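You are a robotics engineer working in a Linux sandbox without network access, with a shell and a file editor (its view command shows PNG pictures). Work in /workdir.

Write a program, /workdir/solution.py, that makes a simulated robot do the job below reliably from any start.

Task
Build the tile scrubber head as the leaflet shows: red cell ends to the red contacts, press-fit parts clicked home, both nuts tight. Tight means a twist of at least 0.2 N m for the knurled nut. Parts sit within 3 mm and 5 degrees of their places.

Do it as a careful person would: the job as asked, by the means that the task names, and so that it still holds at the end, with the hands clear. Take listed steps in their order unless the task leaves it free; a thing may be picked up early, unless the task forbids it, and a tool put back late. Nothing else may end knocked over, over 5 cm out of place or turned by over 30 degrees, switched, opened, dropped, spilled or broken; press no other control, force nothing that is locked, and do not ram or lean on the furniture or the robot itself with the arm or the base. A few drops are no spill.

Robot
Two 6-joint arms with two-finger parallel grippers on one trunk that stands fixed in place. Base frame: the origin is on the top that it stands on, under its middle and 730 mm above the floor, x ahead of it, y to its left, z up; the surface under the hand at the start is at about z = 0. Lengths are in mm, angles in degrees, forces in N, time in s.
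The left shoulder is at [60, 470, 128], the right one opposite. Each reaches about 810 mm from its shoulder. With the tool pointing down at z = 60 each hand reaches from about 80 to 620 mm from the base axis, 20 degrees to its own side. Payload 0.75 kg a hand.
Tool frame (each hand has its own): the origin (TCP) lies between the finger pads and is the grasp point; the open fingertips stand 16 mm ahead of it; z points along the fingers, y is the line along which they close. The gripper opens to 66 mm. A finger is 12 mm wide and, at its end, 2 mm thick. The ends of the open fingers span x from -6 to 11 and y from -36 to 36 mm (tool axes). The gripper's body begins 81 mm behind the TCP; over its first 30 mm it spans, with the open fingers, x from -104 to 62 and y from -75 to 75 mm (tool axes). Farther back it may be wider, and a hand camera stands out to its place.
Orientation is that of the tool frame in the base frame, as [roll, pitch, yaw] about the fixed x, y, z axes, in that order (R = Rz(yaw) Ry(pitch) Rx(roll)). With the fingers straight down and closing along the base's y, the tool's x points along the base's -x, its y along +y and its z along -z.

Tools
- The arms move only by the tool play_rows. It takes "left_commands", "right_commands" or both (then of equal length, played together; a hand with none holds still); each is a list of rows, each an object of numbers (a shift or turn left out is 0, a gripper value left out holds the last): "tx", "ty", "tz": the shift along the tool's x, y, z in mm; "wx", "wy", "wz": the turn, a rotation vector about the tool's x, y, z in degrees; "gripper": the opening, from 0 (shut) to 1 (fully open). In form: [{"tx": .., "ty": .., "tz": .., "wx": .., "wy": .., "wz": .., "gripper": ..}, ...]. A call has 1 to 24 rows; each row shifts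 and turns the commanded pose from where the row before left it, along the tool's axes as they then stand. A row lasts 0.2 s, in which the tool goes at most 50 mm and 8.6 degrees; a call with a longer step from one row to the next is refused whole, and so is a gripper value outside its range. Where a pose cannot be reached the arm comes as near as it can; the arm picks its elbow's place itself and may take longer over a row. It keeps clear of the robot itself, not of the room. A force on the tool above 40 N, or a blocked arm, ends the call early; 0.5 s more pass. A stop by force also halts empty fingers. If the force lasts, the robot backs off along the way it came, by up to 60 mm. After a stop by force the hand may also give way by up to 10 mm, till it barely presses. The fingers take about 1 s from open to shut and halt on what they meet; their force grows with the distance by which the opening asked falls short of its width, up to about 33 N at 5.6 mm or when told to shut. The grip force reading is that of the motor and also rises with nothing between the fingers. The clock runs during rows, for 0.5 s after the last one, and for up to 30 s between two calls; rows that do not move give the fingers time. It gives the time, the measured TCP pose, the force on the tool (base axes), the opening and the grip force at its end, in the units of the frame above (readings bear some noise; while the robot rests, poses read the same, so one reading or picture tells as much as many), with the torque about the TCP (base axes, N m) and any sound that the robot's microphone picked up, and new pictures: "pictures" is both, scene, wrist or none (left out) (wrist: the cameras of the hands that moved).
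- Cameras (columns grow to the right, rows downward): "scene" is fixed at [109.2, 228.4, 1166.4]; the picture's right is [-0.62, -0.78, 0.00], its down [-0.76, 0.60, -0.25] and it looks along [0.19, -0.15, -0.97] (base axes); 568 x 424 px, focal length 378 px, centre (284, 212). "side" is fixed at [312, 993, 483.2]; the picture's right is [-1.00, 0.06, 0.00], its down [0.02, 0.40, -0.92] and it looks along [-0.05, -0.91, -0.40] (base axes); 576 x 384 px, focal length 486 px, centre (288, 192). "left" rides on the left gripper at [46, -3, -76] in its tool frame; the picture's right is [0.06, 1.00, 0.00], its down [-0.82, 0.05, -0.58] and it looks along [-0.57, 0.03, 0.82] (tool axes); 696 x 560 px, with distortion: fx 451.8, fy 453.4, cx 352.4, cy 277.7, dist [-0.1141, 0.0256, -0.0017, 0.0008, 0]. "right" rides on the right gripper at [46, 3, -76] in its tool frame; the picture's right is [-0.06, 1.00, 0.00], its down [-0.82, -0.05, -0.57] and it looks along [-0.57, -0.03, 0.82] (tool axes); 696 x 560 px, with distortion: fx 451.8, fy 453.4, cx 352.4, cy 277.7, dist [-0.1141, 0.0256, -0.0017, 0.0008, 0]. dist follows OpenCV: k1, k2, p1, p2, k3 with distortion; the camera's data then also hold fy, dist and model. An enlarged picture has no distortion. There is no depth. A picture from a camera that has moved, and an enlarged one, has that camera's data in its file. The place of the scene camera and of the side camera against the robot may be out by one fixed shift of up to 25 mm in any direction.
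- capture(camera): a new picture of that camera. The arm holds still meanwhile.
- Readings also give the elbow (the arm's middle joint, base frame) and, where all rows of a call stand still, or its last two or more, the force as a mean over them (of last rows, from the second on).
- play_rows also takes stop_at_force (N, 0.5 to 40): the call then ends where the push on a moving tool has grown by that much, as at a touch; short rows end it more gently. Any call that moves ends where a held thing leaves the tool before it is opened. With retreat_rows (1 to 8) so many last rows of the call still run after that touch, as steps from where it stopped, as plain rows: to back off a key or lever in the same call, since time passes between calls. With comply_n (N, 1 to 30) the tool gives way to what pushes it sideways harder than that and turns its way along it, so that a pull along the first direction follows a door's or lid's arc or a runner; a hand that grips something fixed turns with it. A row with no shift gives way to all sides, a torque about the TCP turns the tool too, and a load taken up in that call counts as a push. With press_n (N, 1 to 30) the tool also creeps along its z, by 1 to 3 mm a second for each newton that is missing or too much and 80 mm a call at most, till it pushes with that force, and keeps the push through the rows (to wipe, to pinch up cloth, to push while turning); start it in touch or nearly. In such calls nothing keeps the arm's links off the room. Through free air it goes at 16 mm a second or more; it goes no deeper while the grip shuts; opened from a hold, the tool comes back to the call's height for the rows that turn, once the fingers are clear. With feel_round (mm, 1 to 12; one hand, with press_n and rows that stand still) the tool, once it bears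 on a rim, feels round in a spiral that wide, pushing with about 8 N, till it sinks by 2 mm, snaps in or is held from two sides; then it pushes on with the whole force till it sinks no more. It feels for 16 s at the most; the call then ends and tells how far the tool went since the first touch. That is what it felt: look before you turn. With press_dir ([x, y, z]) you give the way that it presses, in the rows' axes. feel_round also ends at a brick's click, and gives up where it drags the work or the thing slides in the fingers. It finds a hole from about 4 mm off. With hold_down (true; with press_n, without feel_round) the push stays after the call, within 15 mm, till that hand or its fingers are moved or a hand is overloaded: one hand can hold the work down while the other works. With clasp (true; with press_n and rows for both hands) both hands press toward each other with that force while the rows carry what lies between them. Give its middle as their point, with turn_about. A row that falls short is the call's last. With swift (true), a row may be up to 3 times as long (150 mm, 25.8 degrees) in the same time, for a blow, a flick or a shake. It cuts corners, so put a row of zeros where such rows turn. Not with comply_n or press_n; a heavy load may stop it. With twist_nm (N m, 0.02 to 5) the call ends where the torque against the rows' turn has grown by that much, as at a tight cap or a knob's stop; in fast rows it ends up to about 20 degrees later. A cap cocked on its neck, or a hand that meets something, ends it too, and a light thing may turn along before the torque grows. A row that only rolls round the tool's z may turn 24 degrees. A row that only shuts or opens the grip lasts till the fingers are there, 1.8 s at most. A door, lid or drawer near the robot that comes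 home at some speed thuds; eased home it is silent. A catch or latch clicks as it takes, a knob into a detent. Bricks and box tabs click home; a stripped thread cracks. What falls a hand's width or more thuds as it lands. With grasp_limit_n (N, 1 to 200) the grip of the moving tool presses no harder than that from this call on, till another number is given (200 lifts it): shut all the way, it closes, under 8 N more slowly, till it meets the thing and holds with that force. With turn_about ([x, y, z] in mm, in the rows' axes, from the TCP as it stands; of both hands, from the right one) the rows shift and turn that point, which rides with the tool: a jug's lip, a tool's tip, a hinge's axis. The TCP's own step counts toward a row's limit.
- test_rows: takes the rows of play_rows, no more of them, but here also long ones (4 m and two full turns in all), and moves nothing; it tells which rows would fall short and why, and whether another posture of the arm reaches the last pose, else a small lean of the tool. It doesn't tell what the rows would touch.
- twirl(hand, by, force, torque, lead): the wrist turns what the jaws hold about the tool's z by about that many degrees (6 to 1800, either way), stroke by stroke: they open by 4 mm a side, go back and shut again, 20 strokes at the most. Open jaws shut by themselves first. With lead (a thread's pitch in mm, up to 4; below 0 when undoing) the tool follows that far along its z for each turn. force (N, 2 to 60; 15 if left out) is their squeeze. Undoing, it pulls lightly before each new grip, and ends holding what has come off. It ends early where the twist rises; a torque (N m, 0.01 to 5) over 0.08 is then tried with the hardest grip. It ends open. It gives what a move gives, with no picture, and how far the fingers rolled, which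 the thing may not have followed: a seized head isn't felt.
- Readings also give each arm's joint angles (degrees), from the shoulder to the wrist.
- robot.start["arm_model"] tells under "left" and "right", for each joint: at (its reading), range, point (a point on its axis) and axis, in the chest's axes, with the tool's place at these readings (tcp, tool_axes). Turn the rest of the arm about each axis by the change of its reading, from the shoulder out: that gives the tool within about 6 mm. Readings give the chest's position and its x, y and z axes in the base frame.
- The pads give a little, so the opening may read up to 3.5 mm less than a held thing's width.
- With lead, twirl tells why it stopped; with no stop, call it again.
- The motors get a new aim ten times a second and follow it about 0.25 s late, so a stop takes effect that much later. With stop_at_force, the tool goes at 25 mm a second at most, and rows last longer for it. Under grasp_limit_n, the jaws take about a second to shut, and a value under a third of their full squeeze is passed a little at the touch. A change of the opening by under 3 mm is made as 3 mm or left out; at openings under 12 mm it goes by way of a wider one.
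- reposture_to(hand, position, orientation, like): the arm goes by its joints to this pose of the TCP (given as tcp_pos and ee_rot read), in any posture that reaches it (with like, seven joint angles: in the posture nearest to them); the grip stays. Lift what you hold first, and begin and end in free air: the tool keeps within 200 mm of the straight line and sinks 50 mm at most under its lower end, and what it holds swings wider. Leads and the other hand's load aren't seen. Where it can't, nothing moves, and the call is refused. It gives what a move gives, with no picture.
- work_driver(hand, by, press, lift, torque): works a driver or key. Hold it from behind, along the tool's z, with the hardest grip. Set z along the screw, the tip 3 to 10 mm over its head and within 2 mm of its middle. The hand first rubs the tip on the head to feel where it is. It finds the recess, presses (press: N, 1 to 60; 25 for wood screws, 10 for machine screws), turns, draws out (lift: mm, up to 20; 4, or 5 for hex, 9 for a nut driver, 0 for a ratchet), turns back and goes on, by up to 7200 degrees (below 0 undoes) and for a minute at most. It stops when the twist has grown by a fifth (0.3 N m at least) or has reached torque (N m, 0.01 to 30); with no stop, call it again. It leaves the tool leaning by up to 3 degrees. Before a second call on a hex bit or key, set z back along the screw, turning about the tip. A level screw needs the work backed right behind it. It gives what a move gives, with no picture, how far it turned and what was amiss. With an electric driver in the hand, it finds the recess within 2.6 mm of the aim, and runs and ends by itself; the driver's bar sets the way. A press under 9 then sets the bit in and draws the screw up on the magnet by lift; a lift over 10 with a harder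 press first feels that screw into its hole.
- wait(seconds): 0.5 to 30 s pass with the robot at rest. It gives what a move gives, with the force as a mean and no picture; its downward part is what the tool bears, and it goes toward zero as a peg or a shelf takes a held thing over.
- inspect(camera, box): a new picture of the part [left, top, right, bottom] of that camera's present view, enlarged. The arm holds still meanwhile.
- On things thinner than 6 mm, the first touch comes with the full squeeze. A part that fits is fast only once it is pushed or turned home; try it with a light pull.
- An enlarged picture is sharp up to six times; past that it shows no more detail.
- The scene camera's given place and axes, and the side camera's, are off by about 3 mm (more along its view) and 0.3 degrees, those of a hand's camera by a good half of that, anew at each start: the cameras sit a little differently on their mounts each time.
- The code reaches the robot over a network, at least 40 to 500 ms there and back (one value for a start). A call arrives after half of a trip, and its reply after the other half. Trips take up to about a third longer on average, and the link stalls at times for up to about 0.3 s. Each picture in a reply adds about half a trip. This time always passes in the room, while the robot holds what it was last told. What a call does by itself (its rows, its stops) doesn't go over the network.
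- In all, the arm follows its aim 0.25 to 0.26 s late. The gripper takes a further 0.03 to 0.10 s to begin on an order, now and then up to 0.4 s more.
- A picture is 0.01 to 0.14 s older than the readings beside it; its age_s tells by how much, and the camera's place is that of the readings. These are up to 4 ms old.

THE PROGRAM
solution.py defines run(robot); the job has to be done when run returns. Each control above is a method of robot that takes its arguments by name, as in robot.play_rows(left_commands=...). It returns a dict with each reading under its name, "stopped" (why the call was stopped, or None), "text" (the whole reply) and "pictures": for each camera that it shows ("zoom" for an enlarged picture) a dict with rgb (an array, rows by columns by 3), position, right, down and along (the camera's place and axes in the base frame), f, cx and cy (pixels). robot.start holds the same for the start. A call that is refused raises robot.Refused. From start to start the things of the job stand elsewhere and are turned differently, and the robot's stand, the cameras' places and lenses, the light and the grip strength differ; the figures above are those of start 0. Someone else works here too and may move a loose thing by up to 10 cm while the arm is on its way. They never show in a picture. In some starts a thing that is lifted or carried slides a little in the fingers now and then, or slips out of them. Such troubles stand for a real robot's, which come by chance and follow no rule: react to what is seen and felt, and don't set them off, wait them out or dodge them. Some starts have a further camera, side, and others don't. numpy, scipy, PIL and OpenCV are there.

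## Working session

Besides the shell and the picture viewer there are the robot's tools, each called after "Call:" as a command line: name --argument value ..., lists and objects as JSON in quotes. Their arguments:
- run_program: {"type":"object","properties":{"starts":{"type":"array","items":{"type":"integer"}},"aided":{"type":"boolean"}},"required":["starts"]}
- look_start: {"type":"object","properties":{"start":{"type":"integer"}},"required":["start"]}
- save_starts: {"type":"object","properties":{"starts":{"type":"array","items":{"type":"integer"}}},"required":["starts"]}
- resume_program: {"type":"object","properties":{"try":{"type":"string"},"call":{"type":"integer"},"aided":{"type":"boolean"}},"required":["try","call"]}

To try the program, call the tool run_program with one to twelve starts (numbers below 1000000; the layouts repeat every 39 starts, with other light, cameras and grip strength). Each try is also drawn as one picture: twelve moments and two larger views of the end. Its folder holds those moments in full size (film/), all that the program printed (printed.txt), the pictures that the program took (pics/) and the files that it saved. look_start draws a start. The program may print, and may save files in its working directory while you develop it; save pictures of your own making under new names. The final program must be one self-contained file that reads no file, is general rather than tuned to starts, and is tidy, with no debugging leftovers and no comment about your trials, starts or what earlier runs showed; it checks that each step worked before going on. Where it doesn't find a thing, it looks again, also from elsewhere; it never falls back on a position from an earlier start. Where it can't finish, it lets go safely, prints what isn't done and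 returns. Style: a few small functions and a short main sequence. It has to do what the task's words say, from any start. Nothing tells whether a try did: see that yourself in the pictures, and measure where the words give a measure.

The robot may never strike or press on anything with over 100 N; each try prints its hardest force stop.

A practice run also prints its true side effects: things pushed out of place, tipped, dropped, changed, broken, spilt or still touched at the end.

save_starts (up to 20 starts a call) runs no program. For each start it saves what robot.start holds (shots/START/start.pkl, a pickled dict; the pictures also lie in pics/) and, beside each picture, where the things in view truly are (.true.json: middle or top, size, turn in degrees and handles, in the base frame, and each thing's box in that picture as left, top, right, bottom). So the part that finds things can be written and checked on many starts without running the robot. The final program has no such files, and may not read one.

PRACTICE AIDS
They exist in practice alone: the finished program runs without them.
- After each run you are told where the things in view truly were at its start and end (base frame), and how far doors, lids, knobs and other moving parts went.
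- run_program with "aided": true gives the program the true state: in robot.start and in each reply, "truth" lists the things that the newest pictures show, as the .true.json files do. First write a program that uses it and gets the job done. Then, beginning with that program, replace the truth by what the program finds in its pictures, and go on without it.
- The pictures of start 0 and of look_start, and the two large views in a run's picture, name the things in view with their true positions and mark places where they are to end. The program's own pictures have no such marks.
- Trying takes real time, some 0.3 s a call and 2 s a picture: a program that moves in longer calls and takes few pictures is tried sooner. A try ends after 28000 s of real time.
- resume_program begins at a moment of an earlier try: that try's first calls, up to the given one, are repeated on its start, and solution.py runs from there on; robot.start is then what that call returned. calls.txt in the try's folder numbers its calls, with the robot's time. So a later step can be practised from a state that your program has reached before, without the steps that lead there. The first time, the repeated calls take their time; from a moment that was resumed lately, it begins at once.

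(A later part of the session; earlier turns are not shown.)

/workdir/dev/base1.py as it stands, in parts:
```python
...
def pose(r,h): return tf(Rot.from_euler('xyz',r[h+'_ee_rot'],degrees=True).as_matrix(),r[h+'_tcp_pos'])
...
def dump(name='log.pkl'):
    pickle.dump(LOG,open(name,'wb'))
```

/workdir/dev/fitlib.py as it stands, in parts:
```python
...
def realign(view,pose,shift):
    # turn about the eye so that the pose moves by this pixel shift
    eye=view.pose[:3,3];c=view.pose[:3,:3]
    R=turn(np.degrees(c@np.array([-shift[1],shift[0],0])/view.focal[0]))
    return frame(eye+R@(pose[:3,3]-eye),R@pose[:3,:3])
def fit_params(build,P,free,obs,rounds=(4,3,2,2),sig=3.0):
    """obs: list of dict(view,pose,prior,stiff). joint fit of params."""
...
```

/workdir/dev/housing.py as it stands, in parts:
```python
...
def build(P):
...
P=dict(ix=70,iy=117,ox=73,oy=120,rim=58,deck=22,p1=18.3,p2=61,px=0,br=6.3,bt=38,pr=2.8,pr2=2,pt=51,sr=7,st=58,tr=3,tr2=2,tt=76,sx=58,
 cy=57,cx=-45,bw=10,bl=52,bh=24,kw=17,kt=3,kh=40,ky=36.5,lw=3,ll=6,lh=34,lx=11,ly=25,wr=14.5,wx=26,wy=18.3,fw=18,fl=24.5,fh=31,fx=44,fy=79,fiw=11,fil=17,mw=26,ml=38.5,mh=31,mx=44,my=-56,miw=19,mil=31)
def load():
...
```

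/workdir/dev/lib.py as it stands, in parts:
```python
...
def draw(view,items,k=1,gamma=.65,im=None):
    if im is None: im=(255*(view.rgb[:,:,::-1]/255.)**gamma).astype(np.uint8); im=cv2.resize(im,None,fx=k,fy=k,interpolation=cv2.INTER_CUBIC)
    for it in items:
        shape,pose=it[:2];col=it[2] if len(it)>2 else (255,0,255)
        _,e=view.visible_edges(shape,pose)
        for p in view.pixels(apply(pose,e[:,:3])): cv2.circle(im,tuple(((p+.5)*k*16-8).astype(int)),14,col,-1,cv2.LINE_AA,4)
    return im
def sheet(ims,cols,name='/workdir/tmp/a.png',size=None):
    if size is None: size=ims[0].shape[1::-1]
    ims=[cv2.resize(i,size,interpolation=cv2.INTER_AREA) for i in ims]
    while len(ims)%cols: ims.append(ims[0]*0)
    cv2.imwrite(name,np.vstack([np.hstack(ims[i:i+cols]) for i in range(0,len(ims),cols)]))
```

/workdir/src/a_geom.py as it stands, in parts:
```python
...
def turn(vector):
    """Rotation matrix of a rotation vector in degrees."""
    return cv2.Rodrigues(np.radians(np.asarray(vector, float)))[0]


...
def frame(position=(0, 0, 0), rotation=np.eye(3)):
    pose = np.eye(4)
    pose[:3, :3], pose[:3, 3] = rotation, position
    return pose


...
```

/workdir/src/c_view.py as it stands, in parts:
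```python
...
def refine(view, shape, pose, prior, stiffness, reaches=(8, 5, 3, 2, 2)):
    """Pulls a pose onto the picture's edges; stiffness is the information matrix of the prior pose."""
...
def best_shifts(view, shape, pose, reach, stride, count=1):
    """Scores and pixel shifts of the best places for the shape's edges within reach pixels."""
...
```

View /workdir/tmp/a.png

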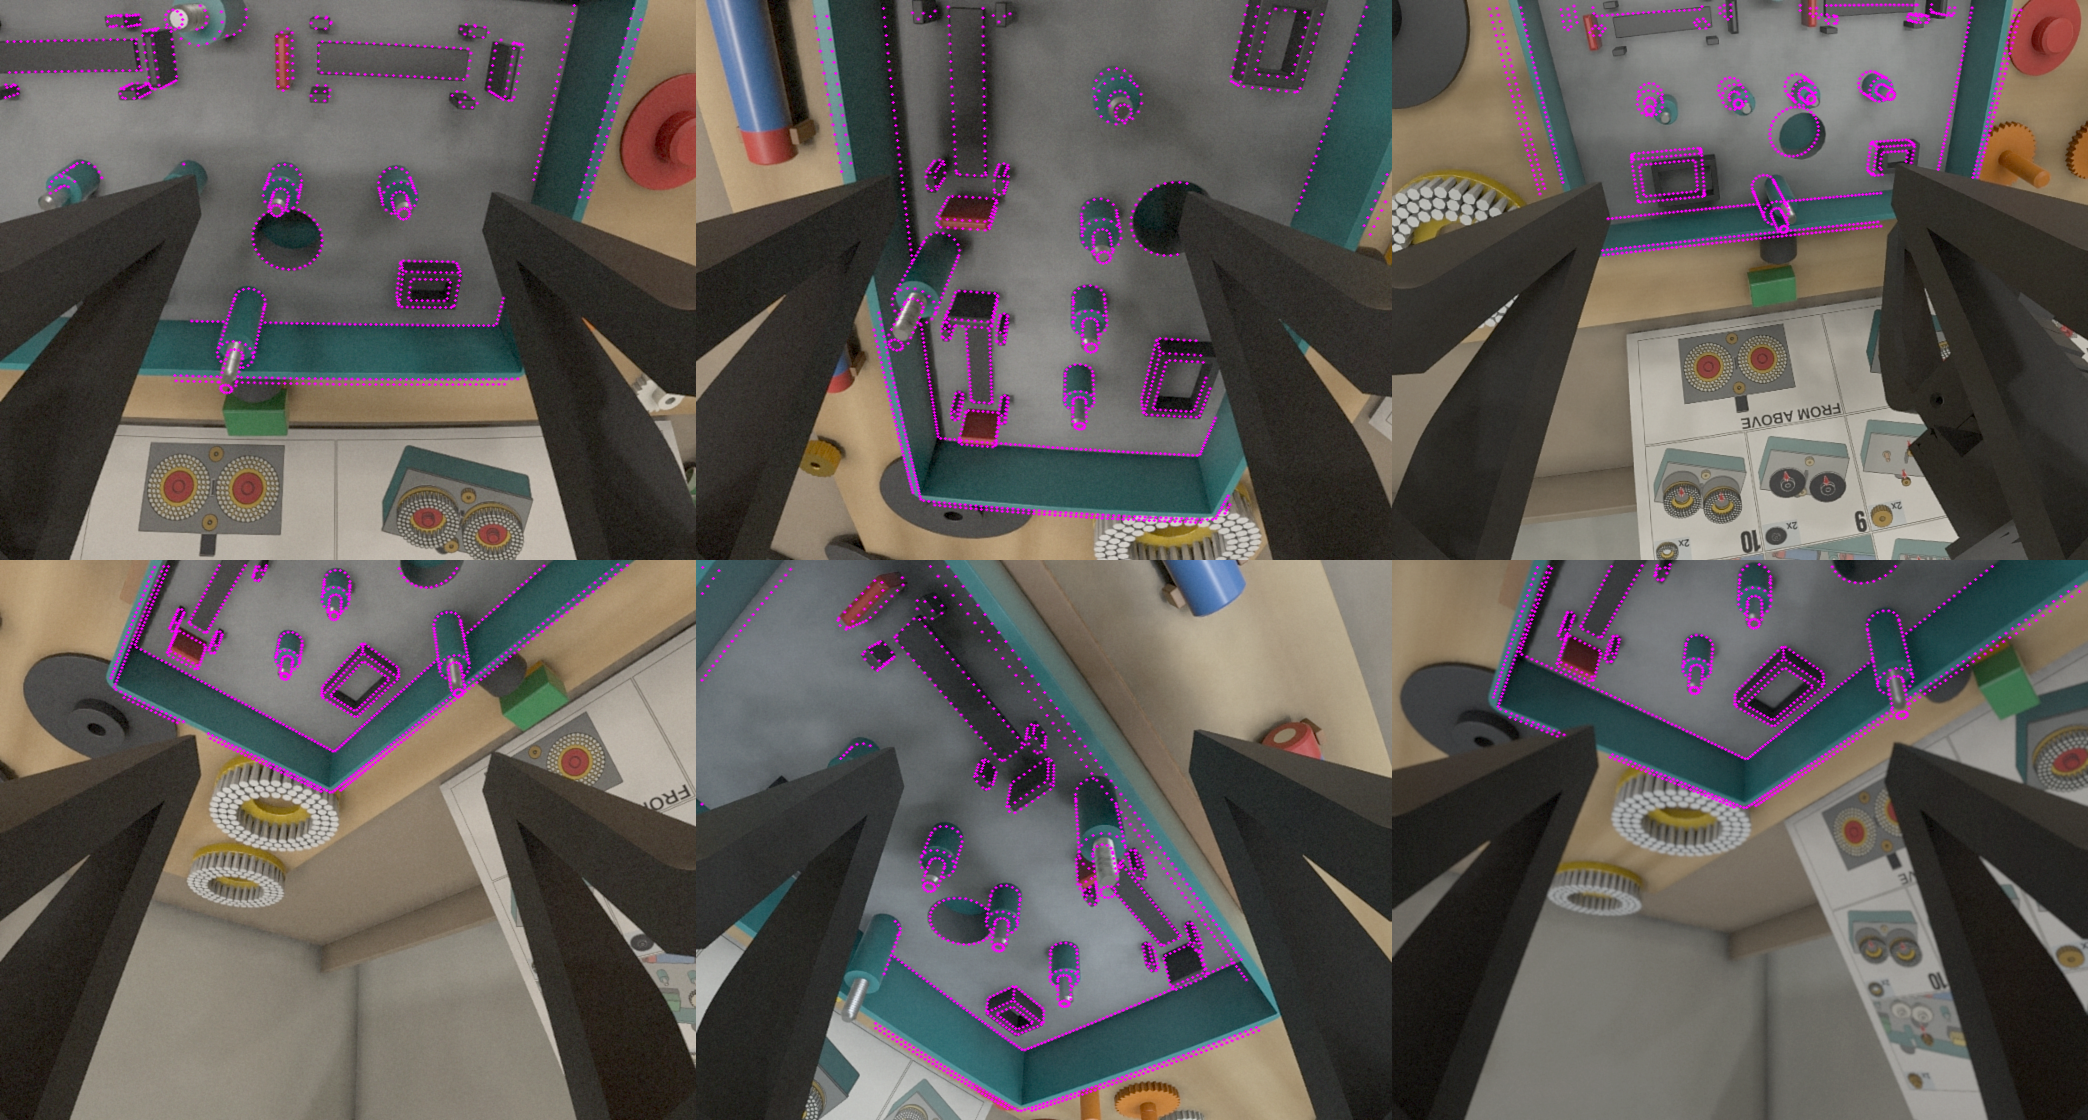

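```bash
cd /workdir; cat > tmp/a.py <<'E'
__name__='x'
exec(open('dev/housing.py').read())
obs=load()
for o,p in zip(obs,pickle.load(open('tmp/hp.pkl','rb'))): o['pose']=p
sh=build(P)
for o in obs: o['score']=refine(o['view'],sh,o['pose'],o['prior'],o['stiff'],(3,)).score
good=[o for o in obs if o['score']>.35];print(len(good))
P.update(rim=56,st=56,tt=73)
free=[k for k in P if k not in('deck','p2')]
fit_params(build,P,free,good,(8,6,5,4,3,3,2,2,2))
sh=build(P)
for o in obs:
    v=o['view'];fits=[]
    for roll in (-4,0,4):
        eye=v.pose[:3,3];R=turn(v.pose[:3,2]*roll);H=frame(eye+R@(o['prior'][:3,3]-eye),R)
        fits+=[(sc,realign(v,H,s)) for sc,s in best_shifts(v,sh,H,64,4,2)]
    fits=[refine(v,sh,p,o['prior'],o['stiff'],(16,12,8,5,3,2,2)) for _,p in sorted(fits,key=lambda x:-x[0])[:3]]
    f=max(fits,key=lambda f:f.score);o['pose']=f.pose;o['score']=f.score
print(np.array([o['score'] for o in obs]))
pickle.dump((P,[o['pose'] for o in obs]),open('tmp/hp2.pkl','wb'))
sheet([draw(o['view'],[(sh,o['pose'])],2)[:800,200:1200] for o in [obs[i] for i in (1,7,46,60)]],2)
E
time python3 tmp/a.py
```

```text
57
reach 8 score 0.448 max step 0.96
reach 6 score 0.563 max step 0.45
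reach 5 score 0.605 max step 0.61
reach 4 score 0.662 max step 0.87
reach 3 score 0.709 max step 0.08
reach 3 score 0.709 max step 0.10
reach 2 score 0.709 max step 0.12
reach 2 score 0.710 max step 0.10
reach 2 score 0.711 max step 0.05
{'ix': 70.05, 'iy': 117.85, 'ox': 73.96, 'oy': 121.78, 'rim': 53.99, 'deck': 22, 'p1': 18.3, 'p2': 61, 'px': 0.0, 'br': 6.38, 'bt': 37.36, 'pr': 2.93, 'pr2': 1.92, 'pt': 50.56, 'sr': 7.08, 'st': 54.36, 'tr': 3.18, 'tr2': 2.06, 'tt': 71.58, 'sx': 56.99, 'cy': 55.97, 'cx': -43.72, 'bw': 10.65, 'bl': 51.85, 'bh': 24.47, 'kw': 15.86, 'kt': 3.79, 'kh': 38.86, 'ky': 35.82, 'lw': 2.78, 'll': 5.59, 'lh': 35.12, 'lx': 11.08, 'ly': 24.43, 'wr': 14.35, 'wx': 27.21, 'wy': 18.33, 'fw': 18.06, 'fl': 24.13, 'fh': 31.45, 'fx': 44.79, 'fy': 79.37, 'fiw': 10.57, 'fil': 17.04, 'mw': 26.08, 'ml': 38.28, 'mh': 31.42, 'mx': 44.75, 'my': -55.96, 'miw': 18.8, 'mil': 31.31}
[0.69 0.71 0.71 0.71 0.69 0.66 0.69 0.67 0.65 0.69 0.69 0.69 0.71 0.72 0.25 0.74 0.75 0.75 0.73 0.69 0.69 0.71 0.71 0.73 0.73 0.78 0.75 0.73 0.72 0.76 0.46 0.77 0.74 0.71 0.71 0.68 0.7  0.69 0.71
 0.72 0.7  0.78 0.77 0.75 0.7  0.73 0.72 0.76 0.76 0.69 0.69 0.67 0.67 0.68 0.64 0.7  0.69 0.75 0.74 0.72 0.73 0.74 0.72 0.72 0.74]
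real	0m56.270s
user	1m45.693s
sys	0m1.516s
```

View /workdir/tmp/a.png

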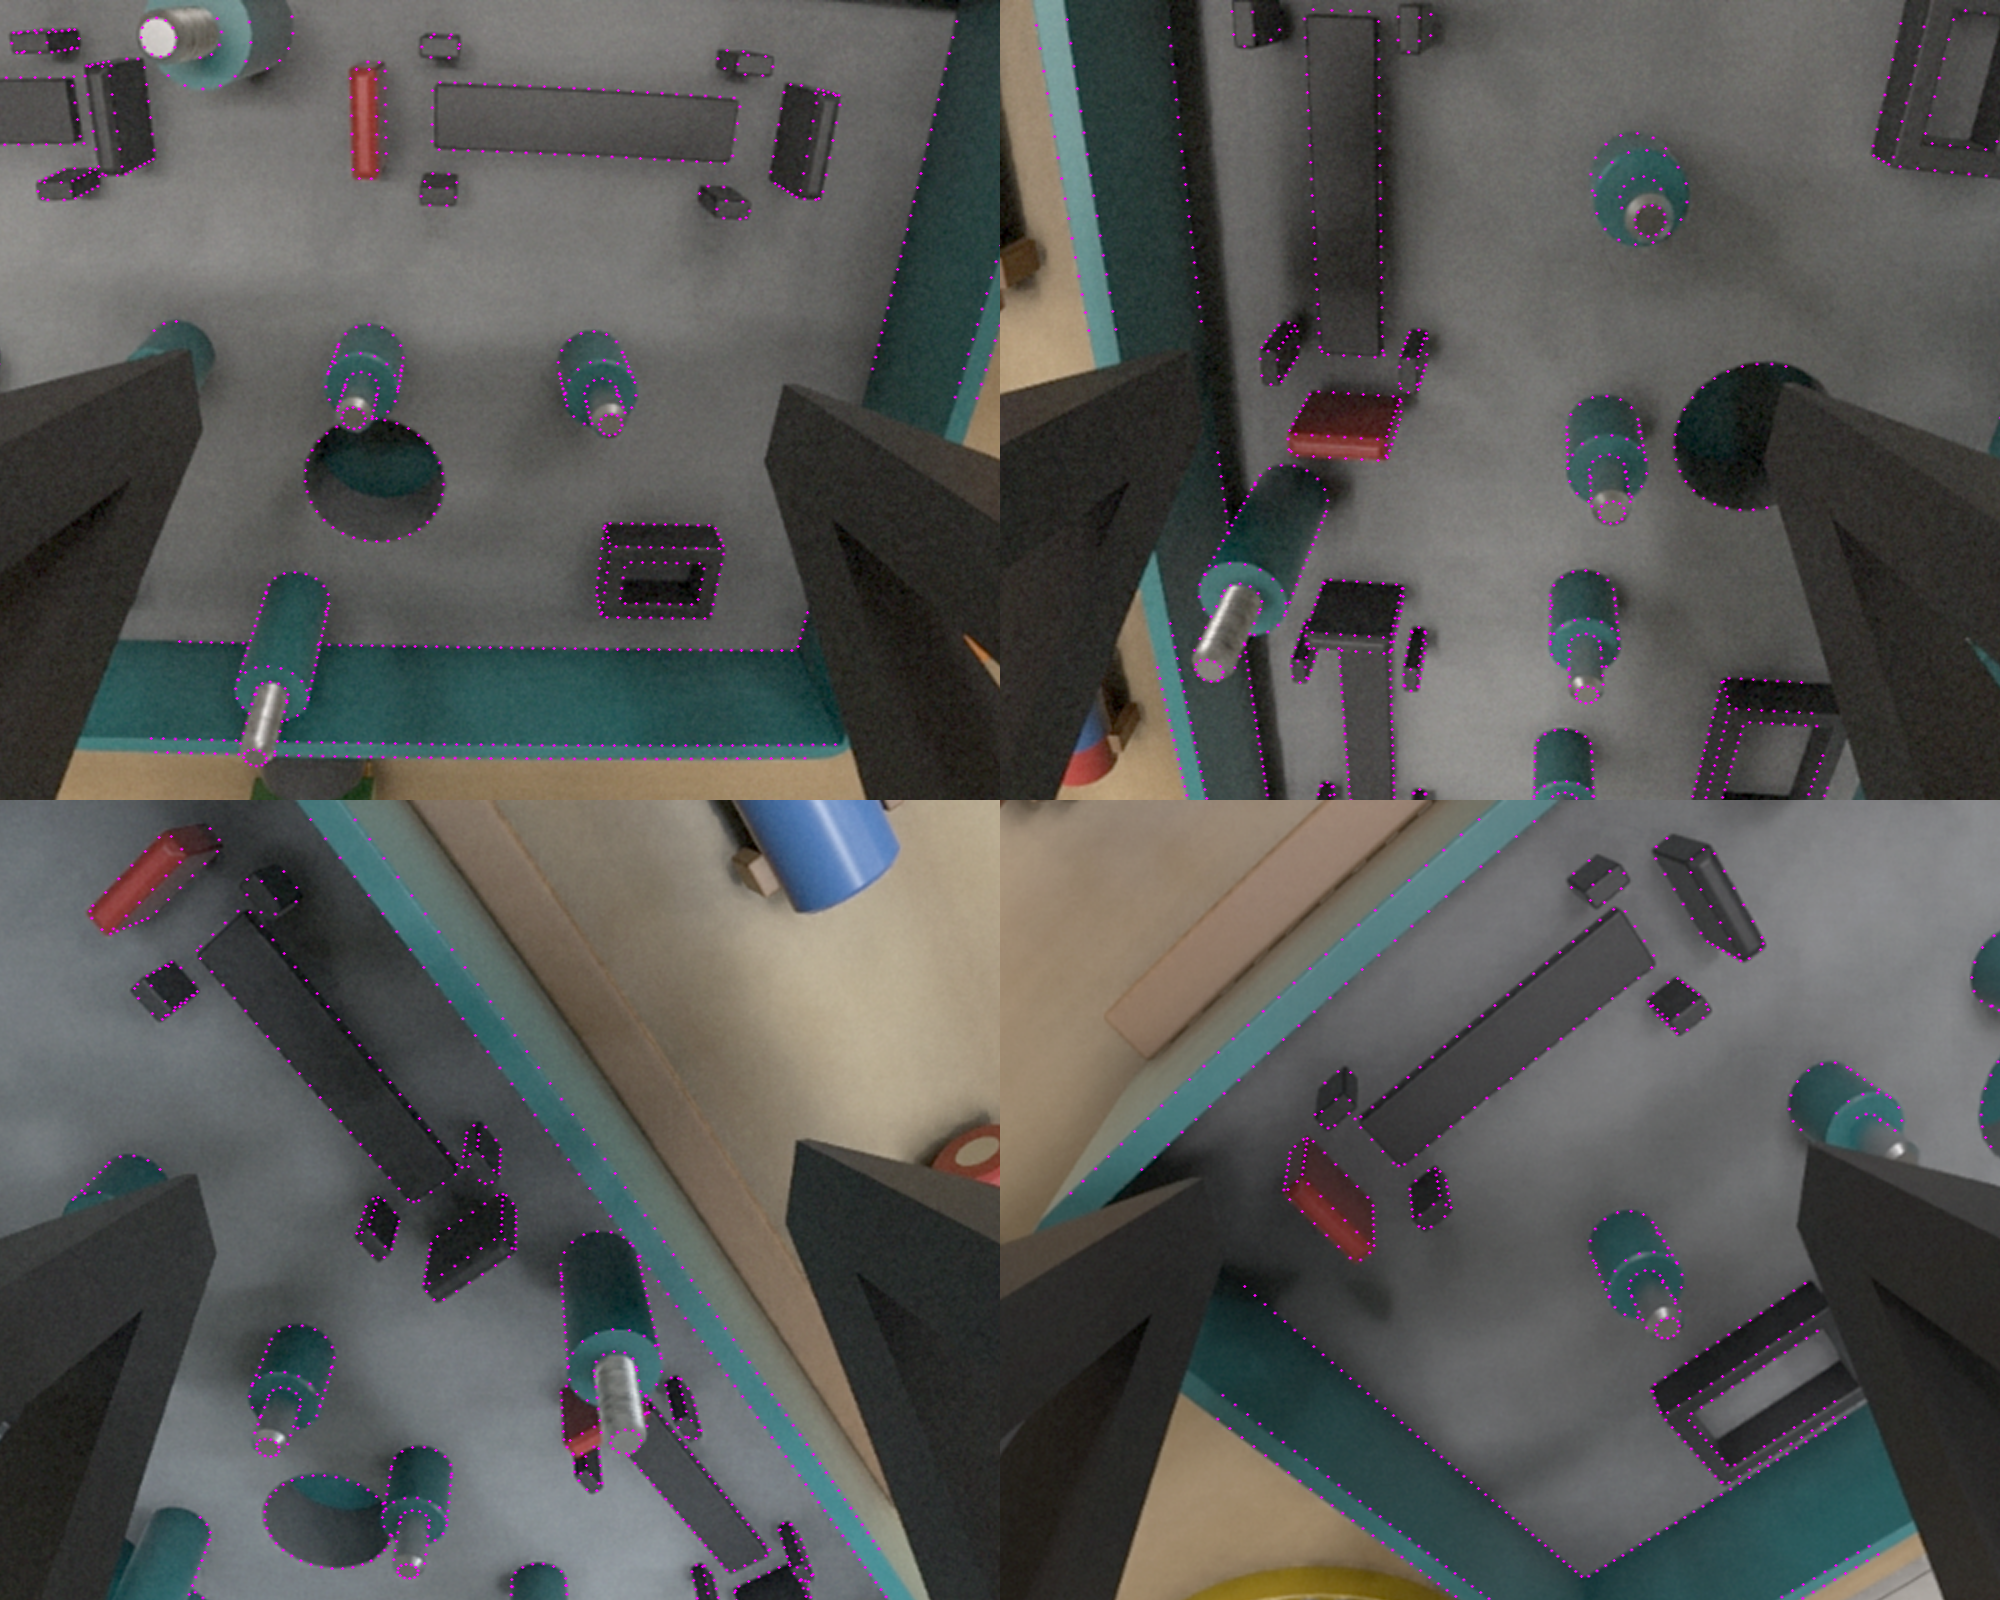

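```bash
cd /workdir; ls; wc -l src/* dev/*; ls runs
```

```text
dev
pics
runs
shots
solution.py
src
start0
tmp
  116 src/a_geom.py
  105 src/b_shape.py
  147 src/c_view.py
   33 dev/base0.py
   57 dev/base1.py
   37 dev/fitlib.py
   38 dev/housing.py
   16 dev/lib.py
  549 total
002_start1
003_start2
004_start0
005_start0
005_start1
005_start2
006_start0
006_start1
006_start2
006_start3
006_start4
006_start7
006_start9
```

```bash
cd /workdir; cat src/a_geom.py src/b_shape.py src/c_view.py
```

```text
"""Builds the tile scrubber head with two soft arms, guided by model fits in the camera pictures."""
import itertools
import math

import cv2
import numpy as np
from scipy.spatial import ConvexHull
from scipy.spatial.transform import Rotation

# ---------------------------------------------------------------- poses and arm kinematics

UP = np.array([0.0, 0.0, 1.0])
SIDE = {"left": -1, "right": 1}
UPPER_ARM, ELBOW_OFFSET, FOREARM, WRIST_TO_TCP = 300.0, 60.0, 300.0, 200.0


def turn(vector):
    """Rotation matrix of a rotation vector in degrees."""
    return cv2.Rodrigues(np.radians(np.asarray(vector, float)))[0]


def turn_of(rotation):
    """Rotation vector, in degrees, of a rotation matrix."""
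    return Rotation.from_matrix(rotation[:3, :3]).as_rotvec(degrees=True)


def rx(angle):
    return turn([angle, 0, 0])


def ry(angle):
    return turn([0, angle, 0])


def rz(angle):
    return turn([0, 0, angle])


def frame(position=(0, 0, 0), rotation=np.eye(3)):
    pose = np.eye(4)
    pose[:3, :3], pose[:3, 3] = rotation, position
    return pose


def inv(pose):
    return frame(-pose[:3, :3].T @ pose[:3, 3], pose[:3, :3].T)


def apply(pose, points):
    return np.asarray(points, float) @ pose[:3, :3].T + pose[:3, 3]


def shifted(pose, shift):
    return frame(pose[:3, 3] + shift, pose[:3, :3])


def nudged(pose, step):
    """The pose after a shift and a turn about its own origin, both along the outer axes."""
    return frame(pose[:3, 3] + step[:3], turn(step[3:]) @ pose[:3, :3])


def gap(pose, goal):
    """The step that `nudged` needs to bring pose to goal."""
    return np.r_[goal[:3, 3] - pose[:3, 3], turn_of(goal[:3, :3] @ pose[:3, :3].T)]


def norm(vector):
    return np.linalg.norm(vector, axis=-1)


def unit(vector):
    return vector / np.maximum(norm(vector), 1e-9)[..., None]


def tilt_of(pose):
    return math.degrees(math.acos(np.clip(pose[2, 2], -1, 1)))


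def shoulder(hand):
    return np.array([60.0, -470.0 * SIDE[hand], 128.0])


def forward(hand, joints):
    """Tool pose, and a point and the direction of each joint's axis."""
    side, rotation, point = SIDE[hand], np.eye(3), shoulder(hand)
    spin, bend = np.array([0.0, 0.0, side]), np.array([0.0, 1.0, 0.0])
    links = [(spin, (0, 0, 0)), (bend, (ELBOW_OFFSET, 0, UPPER_ARM)), (bend, (0, 0, FOREARM)),
             (spin, (0, 0, 0)), (bend, (0, 0, 0)), (spin, (0, 0, WRIST_TO_TCP))]
    points, axes = [], []
    for angle, (axis, link) in zip(joints, links):
        points.append(point)
        axes.append(rotation @ axis)
        rotation = rotation @ turn(axis * angle)
        point = point + rotation @ link
    return frame(point, rotation), np.array(points), np.array(axes)


def jacobian(hand, joints):
    """Tool shift (mm) and turn (degrees) for one degree of each joint."""
    pose, points, axes = forward(hand, joints)
    return np.vstack([np.radians(np.cross(axes, pose[:3, 3] - points)).T, axes.T])


def inverse(hand, pose):
    """Joint angles for a tool pose, with the elbow up and the wrist bent down; None out of reach."""
    side = SIDE[hand]
    x, y, z = pose[:3, 3] - WRIST_TO_TCP * pose[:3, 2] - shoulder(hand)
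    upper, crank = math.hypot(UPPER_ARM, ELBOW_OFFSET), math.atan2(ELBOW_OFFSET, UPPER_ARM)
    cosine = (x * x + y * y + z * z - upper ** 2 - FOREARM ** 2) / (2 * upper * FOREARM)
    if abs(cosine) > 1:
        return None
    bend, heading = math.acos(cosine), math.atan2(y, x)
    lean = math.atan2(math.hypot(x, y), z) - math.atan2(FOREARM * math.sin(bend), upper + FOREARM * cosine) - crank
    wrist = (rz(math.degrees(heading)) @ ry(math.degrees(lean + bend + crank))).T @ pose[:3, :3]
    return np.degrees([side * heading, lean, bend + crank, side * math.atan2(wrist[1, 2], wrist[0, 2]),
                       math.acos(np.clip(wrist[2, 2], -1, 1)), side * math.atan2(wrist[2, 1], -wrist[2, 0])])
# ---------------------------------------------------------------- shapes

class Shape:
    """Edges to look for in pictures, and the convex solids that hide them."""

    def __init__(self, spacing=1.5):
        self.spacing = spacing
        self.edges = np.zeros((0, 13))  # point, tangent, two face normals, weight
        self.cones, self.solids, self._planes = [], [], None

    def line(self, start, end, normals=(0,) * 6, weight=1.0):
        start, end = np.asarray(start, float), np.asarray(end, float)
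        count = max(1, round(norm(end - start) / self.spacing))
        points = start + (np.arange(count)[:, None] + 0.5) / count * (end - start)
        rest = np.tile(np.r_[unit(end - start), normals, weight], (count, 1))
        self.edges = np.vstack([self.edges, np.c_[points, rest]])
        return self

    def outline(self, corners, z, weight=1.0):
        for start, end in zip(corners, np.roll(corners, -1, axis=0)):
            self.line([*start, z], [*end, z], weight=weight)
        return self

    def ring(self, radius, z, at=(0, 0), weight=1.0):
        count = max(12, round(2 * math.pi * radius / self.spacing))
        points, tangents = circle(radius, z, at, count), np.cross(UP, circle(1, 0, (0, 0), count))
        self.edges = np.vstack([self.edges, np.c_[points, tangents, np.zeros((count, 6)), np.full(count, weight)]])
        return self

    def solid(self, corners):
        self.solids.append(np.asarray(corners, float))
        return self

    def turned(self, profile, at=(0, 0)):
        """A round body; profile lists (radius, z, weight of the ring there) from the bottom up."""
        for radius, z, weight in profile:
            if weight:
                self.ring(radius, z, at, weight)
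        for (r0, z0, _), (r1, z1, _) in zip(profile, profile[1:]):
            if z1 > z0:
                self.solid(np.vstack([circle(r0, z0, at, 16), circle(r1, z1, at, 16)]))
            if z1 > z0 + 1.8:
                self.cones.append((*at, r0, z0, r1, z1))
        return self

    def block(self, size, z0, z1, at=(0, 0), foot=1.0):
        corners = rectangle(size, at)
        self.outline(corners, z1)
        if foot:
            self.outline(corners, z0, foot)
        for corner in corners:
            self.line([*corner, z0], [*corner, z1])
        return self.solid([[*corner, z] for corner in corners for z in (z0, z1)])

    def gear(self, teeth, root, tip, z0, z1, land=0.14, base=0.32):
        """A toothed disc; land and base are a tooth's half widths at tip and root, in pitches."""
        angles = (np.arange(teeth)[:, None] + [-base, -land, land, base]).ravel() * 2 * math.pi / teeth
        corners = np.c_[np.cos(angles), np.sin(angles)] * np.tile([root, tip, tip, root], teeth)[:, None]
        for start, end in zip(corners, np.roll(corners, -1, axis=0)):
            outward = unit(np.cross([*(end - start), 0], UP))
            for z, cap in ((z0, -UP), (z1, UP)):
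                self.line([*start, z], [*end, z], np.r_[outward, cap], 0.5)
        middle = 0.7 * root + 0.3 * tip
        return self.solid(np.vstack([circle(middle, z0, (0, 0), 16), circle(middle, z1, (0, 0), 16)]))

    def hides(self, eye, points, margin=-0.3):
        """Which points lie behind the solids, grown by margin, as seen from eye."""
        if self._planes is None:
            faces = [np.unique(ConvexHull(s).equations.round(4), axis=0) for s in self.solids]
            self._planes = np.vstack(faces).astype(np.float32), np.cumsum([0] + [len(f) for f in faces[:-1]])
        planes, starts = self._planes
        at_eye = planes[:, :3] @ eye.astype(np.float32) + planes[:, 3] - margin
        slope = (points - eye).astype(np.float32) @ planes[:, :3].T
        slope[slope == 0] = 1e-6
        crossing = -at_eye / slope
        enter = np.maximum.reduceat(np.where(slope < 0, crossing, 0), starts, axis=1)
        leave = np.minimum.reduceat(np.where(slope > 0, crossing, 1), starts, axis=1)
        return (enter < np.minimum(leave, 1)).any(axis=1)

    def candidates(self, eye):
        """Points, tangents and weights of all edges and of the round bodies' outlines from eye."""
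        found = [self.edges[:, [0, 1, 2, 3, 4, 5, 12]]]
        for x, y, r0, z0, r1, z1 in self.cones:
            off = eye[:2] - (x, y)
            radius_at_eye = r0 + (r1 - r0) * (eye[2] - z0) / (z1 - z0)
            spread = math.acos(np.clip(radius_at_eye / max(norm(off), 1e-6), -1, 1))
            count = max(1, round((z1 - z0) / self.spacing))
            for angle in math.atan2(off[1], off[0]) + np.array([spread, -spread]):
                start, end = (np.array([x + r * math.cos(angle), y + r * math.sin(angle), z]) for r, z in ((r0, z0), (r1, z1)))
                points = start + (np.arange(count)[:, None] + 0.5) / count * (end - start)
                found.append(np.c_[points, np.tile(np.r_[unit(end - start), 0.3 < spread < 2.8], (count, 1))])
        found = np.vstack(found)
        sight = eye - self.edges[:, :3]
        facing = np.maximum((sight * self.edges[:, 6:9]).sum(1), (sight * self.edges[:, 9:12]).sum(1))
        found[:len(facing), 6] *= facing >= 0
        return found


def circle(radius, z, at, count):
    angles = np.arange(count) * 2 * math.pi / count
    return np.c_[at[0] + radius * np.cos(angles), at[1] + radius * np.sin(angles), np.full(count, float(z))]


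def rectangle(size, at=(0, 0)):
    return np.array([[-1, -1], [1, -1], [1, 1], [-1, 1]]) * np.asarray(size) / 2 + at
# ---------------------------------------------------------------- pictures and model fits

TONES = np.array([[0.33, 0.33, 0.33], [1.3, -1.3, 0.0], [0.55, 0.55, -1.1]], np.float32)


class View:
    """One picture with its camera's pose, and what stands in the way in it."""

    def __init__(self, picture, pose=None, screens=()):
        self.rgb, self.screens = picture["rgb"], list(screens)
        self.pose = camera_pose(picture) if pose is None else pose
        self.focal = np.array([picture["f"], picture.get("fy", picture["f"])])
        self.centre = np.array([picture["cx"], picture["cy"]]) - 0.5
        self.distortion = np.array(picture.get("dist", np.zeros(5)), float)
        self.size = np.array(self.rgb.shape[1::-1])
        self.tones = np.log(cv2.GaussianBlur(self.rgb.astype(np.float32), (0, 0), 0.9) + 14) @ TONES.T
        self.slopes = [cv2.Sobel(self.tones, cv2.CV_32F, x, 1 - x, scale=1 / 8) for x in (1, 0)]
        self.grain = float(np.median(norm(self.slopes[0][::4, ::4])))
        self._blurred = {}

    def blurred(self, stride):
        """The slopes, spread so far that a search with this stride misses no edge."""
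        if stride not in self._blurred:
            sigma = 0.5 * stride
            self._blurred[stride] = [cv2.GaussianBlur(s, (0, 0), sigma) * math.sqrt(1 + sigma) for s in self.slopes]
        return self._blurred[stride]

    def pixels(self, points):
        local = apply(inv(self.pose), points)
        flat = local[..., :2] / np.maximum(local[..., 2:], 5.0)
        x, y = flat[..., 0], flat[..., 1]
        k1, k2, p1, p2, _ = self.distortion
        square = np.minimum(x * x + y * y, 2.0)
        skew = np.stack([2 * p1 * x * y + p2 * (square + 2 * x * x), p1 * (square + 2 * y * y) + 2 * p2 * x * y], -1)
        return (flat * (1 + k1 * square + k2 * square ** 2)[..., None] + skew) * self.focal + self.centre

    def on_plane(self, pixels, z):
        """Where the rays through these pixels meet the level plane at height z."""
        flat = cv2.undistortPoints(((np.reshape(pixels, (-1, 1, 2)) - self.centre) / self.focal), np.eye(3), self.distortion)
        rays = np.c_[flat[:, 0], np.ones(len(flat))] @ self.pose[:3, :3].T
        return self.pose[:3, 3] + rays * ((z - self.pose[2, 3]) / np.minimum(rays[:, 2], -0.05))[:, None]

    def scale_at(self, point):
        """Pixels for one millimetre at this point."""
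        return self.focal[0] / max((point - self.pose[:3, 3]) @ self.pose[:3, 2], 20.0)

    def shows(self, points, border=4):
        pixels = self.pixels(points)
        inside = ((pixels > border) & (pixels < self.size - 1 - border)).all(axis=1)
        for shape, pose, margin in self.screens:
            back = inv(pose)
            inside[inside] = ~shape.hides(apply(back, self.pose[:3, 3]), apply(back, points[inside]), margin)
        return inside

    def visible_edges(self, shape, pose):
        """Indices, and point, tangent and weight, of the shape's edge samples that the camera sees."""
        eye = apply(inv(pose), self.pose[:3, 3])
        edges = shape.candidates(eye)
        endwise = np.abs((unit(eye - edges[:, :3]) * edges[:, 3:6]).sum(1)) > 0.94
        index = np.flatnonzero((edges[:, 6] > 0) & ~endwise)
        index = index[self.shows(apply(pose, edges[index, :3]))]
        index = index[~shape.hides(eye, edges[index, :3])]
        return index, edges[index]

    def trace(self, edges, pose):
        """World points, pixels and picture normals of edge samples."""
        points = apply(pose, edges[:, :3])
        pixels = self.pixels(points)
        along = unit(self.pixels(points + 0.2 * edges[:, 3:6] @ pose[:3, :3].T) - pixels)
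        return points, pixels, along[:, ::-1] * [1, -1]

    def strength(self, pixels, normals, slopes=None):
        """From 0 to 1, how clear an edge with these normals lies at these pixels (samples x offsets)."""
        grid = pixels.astype(np.float32)
        gx, gy = (cv2.remap(s, grid, None, cv2.INTER_LINEAR) for s in slopes or self.slopes)
        nx, ny = normals[:, 0, None, None].astype(np.float32), normals[:, 1, None, None].astype(np.float32)
        across, along = norm(gx * nx + gy * ny), norm(gx * ny - gy * nx)
        clear = np.maximum(across - 0.9 * along - 0.5 * self.grain, 0)
        return clear / (clear + 0.02 + self.grain)

    def match(self, pixels, normals, reach):
        """Offset along each normal to the best edge within reach, and that edge's strength."""
        offsets = np.arange(-math.ceil(reach) - 1, math.ceil(reach) + 1.1, 0.5 if reach < 6 else 1.0)
        profile = self.strength(pixels[:, None] + offsets[:, None] * normals[:, None], normals)
        before, middle, after = profile[:, :-2], profile[:, 1:-1], profile[:, 2:]
        peaks = middle * ((middle >= before) & (middle > after))
        best = np.argmax(peaks * np.exp(-0.5 * (offsets[1:-1] / (0.6 * reach)) ** 2), axis=1)
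        before, middle, after, peak = (a[np.arange(len(best)), best] for a in (before, middle, after, peaks))
        vertex = np.clip(0.5 * (before - after) / np.minimum(before - 2 * middle + after, -1e-6), -0.5, 0.5)
        return offsets[1:-1][best] + vertex * (offsets[1] - offsets[0]), peak

    def pull(self, points, normals, pivot):
        """How far each edge sample moves along its normal for each unit of a `nudged` step about pivot."""
        pixels = self.pixels(points)
        shift = np.stack([((self.pixels(points + 0.1 * axis) - pixels) * normals).sum(1) * 10 for axis in np.eye(3)], 1)
        return np.c_[shift, np.radians(np.cross(points - pivot, shift))]


def camera_pose(picture):
    axes = np.column_stack([picture["right"], picture["down"], picture["along"]])
    return frame(picture["position"], Rotation.from_matrix(axes).as_matrix())


class Fit:
    """A shape's pose in a picture, its score from 0 to 1, and the information matrix of the edges."""

    def __init__(self, pose, score=0.0, count=0, information=np.zeros((6, 6))):
        self.pose, self.score, self.count, self.information = pose, score, count, information


def refine(view, shape, pose, prior, stiffness, reaches=(8, 5, 3, 2, 2)):
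    """Pulls a pose onto the picture's edges; stiffness is the information matrix of the prior pose."""
    for reach in reaches:
        _, edges = view.visible_edges(shape, pose)
        if len(edges) < 12:
            return Fit(pose)
        points, pixels, normals = view.trace(edges, pose)
        offsets, strength = view.match(pixels, normals, reach)
        pull, step, off = view.pull(points, normals, pose[:3, 3]), np.zeros(6), gap(prior, pose)
        for width in (0.6 * reach, 0.4 * reach, 0.3 * reach):
            weight = edges[:, 6] * strength / (1 + ((offsets - pull @ step) / width) ** 2) ** 2
            information = (pull.T * weight) @ pull / max(1.0, 0.15 * reach ** 2)
            drive = (pull.T * weight) @ offsets / max(1.0, 0.15 * reach ** 2)
            step = np.linalg.solve(information + stiffness, drive - stiffness @ off)
        pose = nudged(pose, step)
    agreement = strength * np.exp(-0.5 * ((offsets - pull @ step) / 1.2) ** 2)
    return Fit(pose, float(np.average(agreement, weights=edges[:, 6])), len(edges), information)


def firmness(shift, angle):
    """Information matrix for these standard deviations, in mm and degrees."""
    return np.diag(1 / np.r_[np.broadcast_to(shift, 3), np.broadcast_to(angle, 3)].astype(float) ** 2)


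def best_shifts(view, shape, pose, reach, stride, count=1):
    """Scores and pixel shifts of the best places for the shape's edges within reach pixels."""
    _, edges = view.visible_edges(shape, pose)
    if len(edges) < 12:
        return []
    edges = edges[::max(1, len(edges) // 150)]
    _, pixels, normals = view.trace(edges, pose)
    steps = np.arange(-(reach // stride), reach // stride + 1) * stride
    shifts = np.stack(np.meshgrid(steps, steps), -1).reshape(-1, 2)
    scores = edges[:, 6] @ view.strength(pixels[:, None] + shifts, normals, view.blurred(stride)) / edges[:, 6].sum()
    table = scores.reshape(len(steps), -1).astype(np.float32)
    peaks = np.flatnonzero(table == cv2.dilate(table, np.ones((3, 3))))
    return [(scores[i], shifts[i]) for i in peaks[np.argsort(-scores[peaks])][:count]]
```

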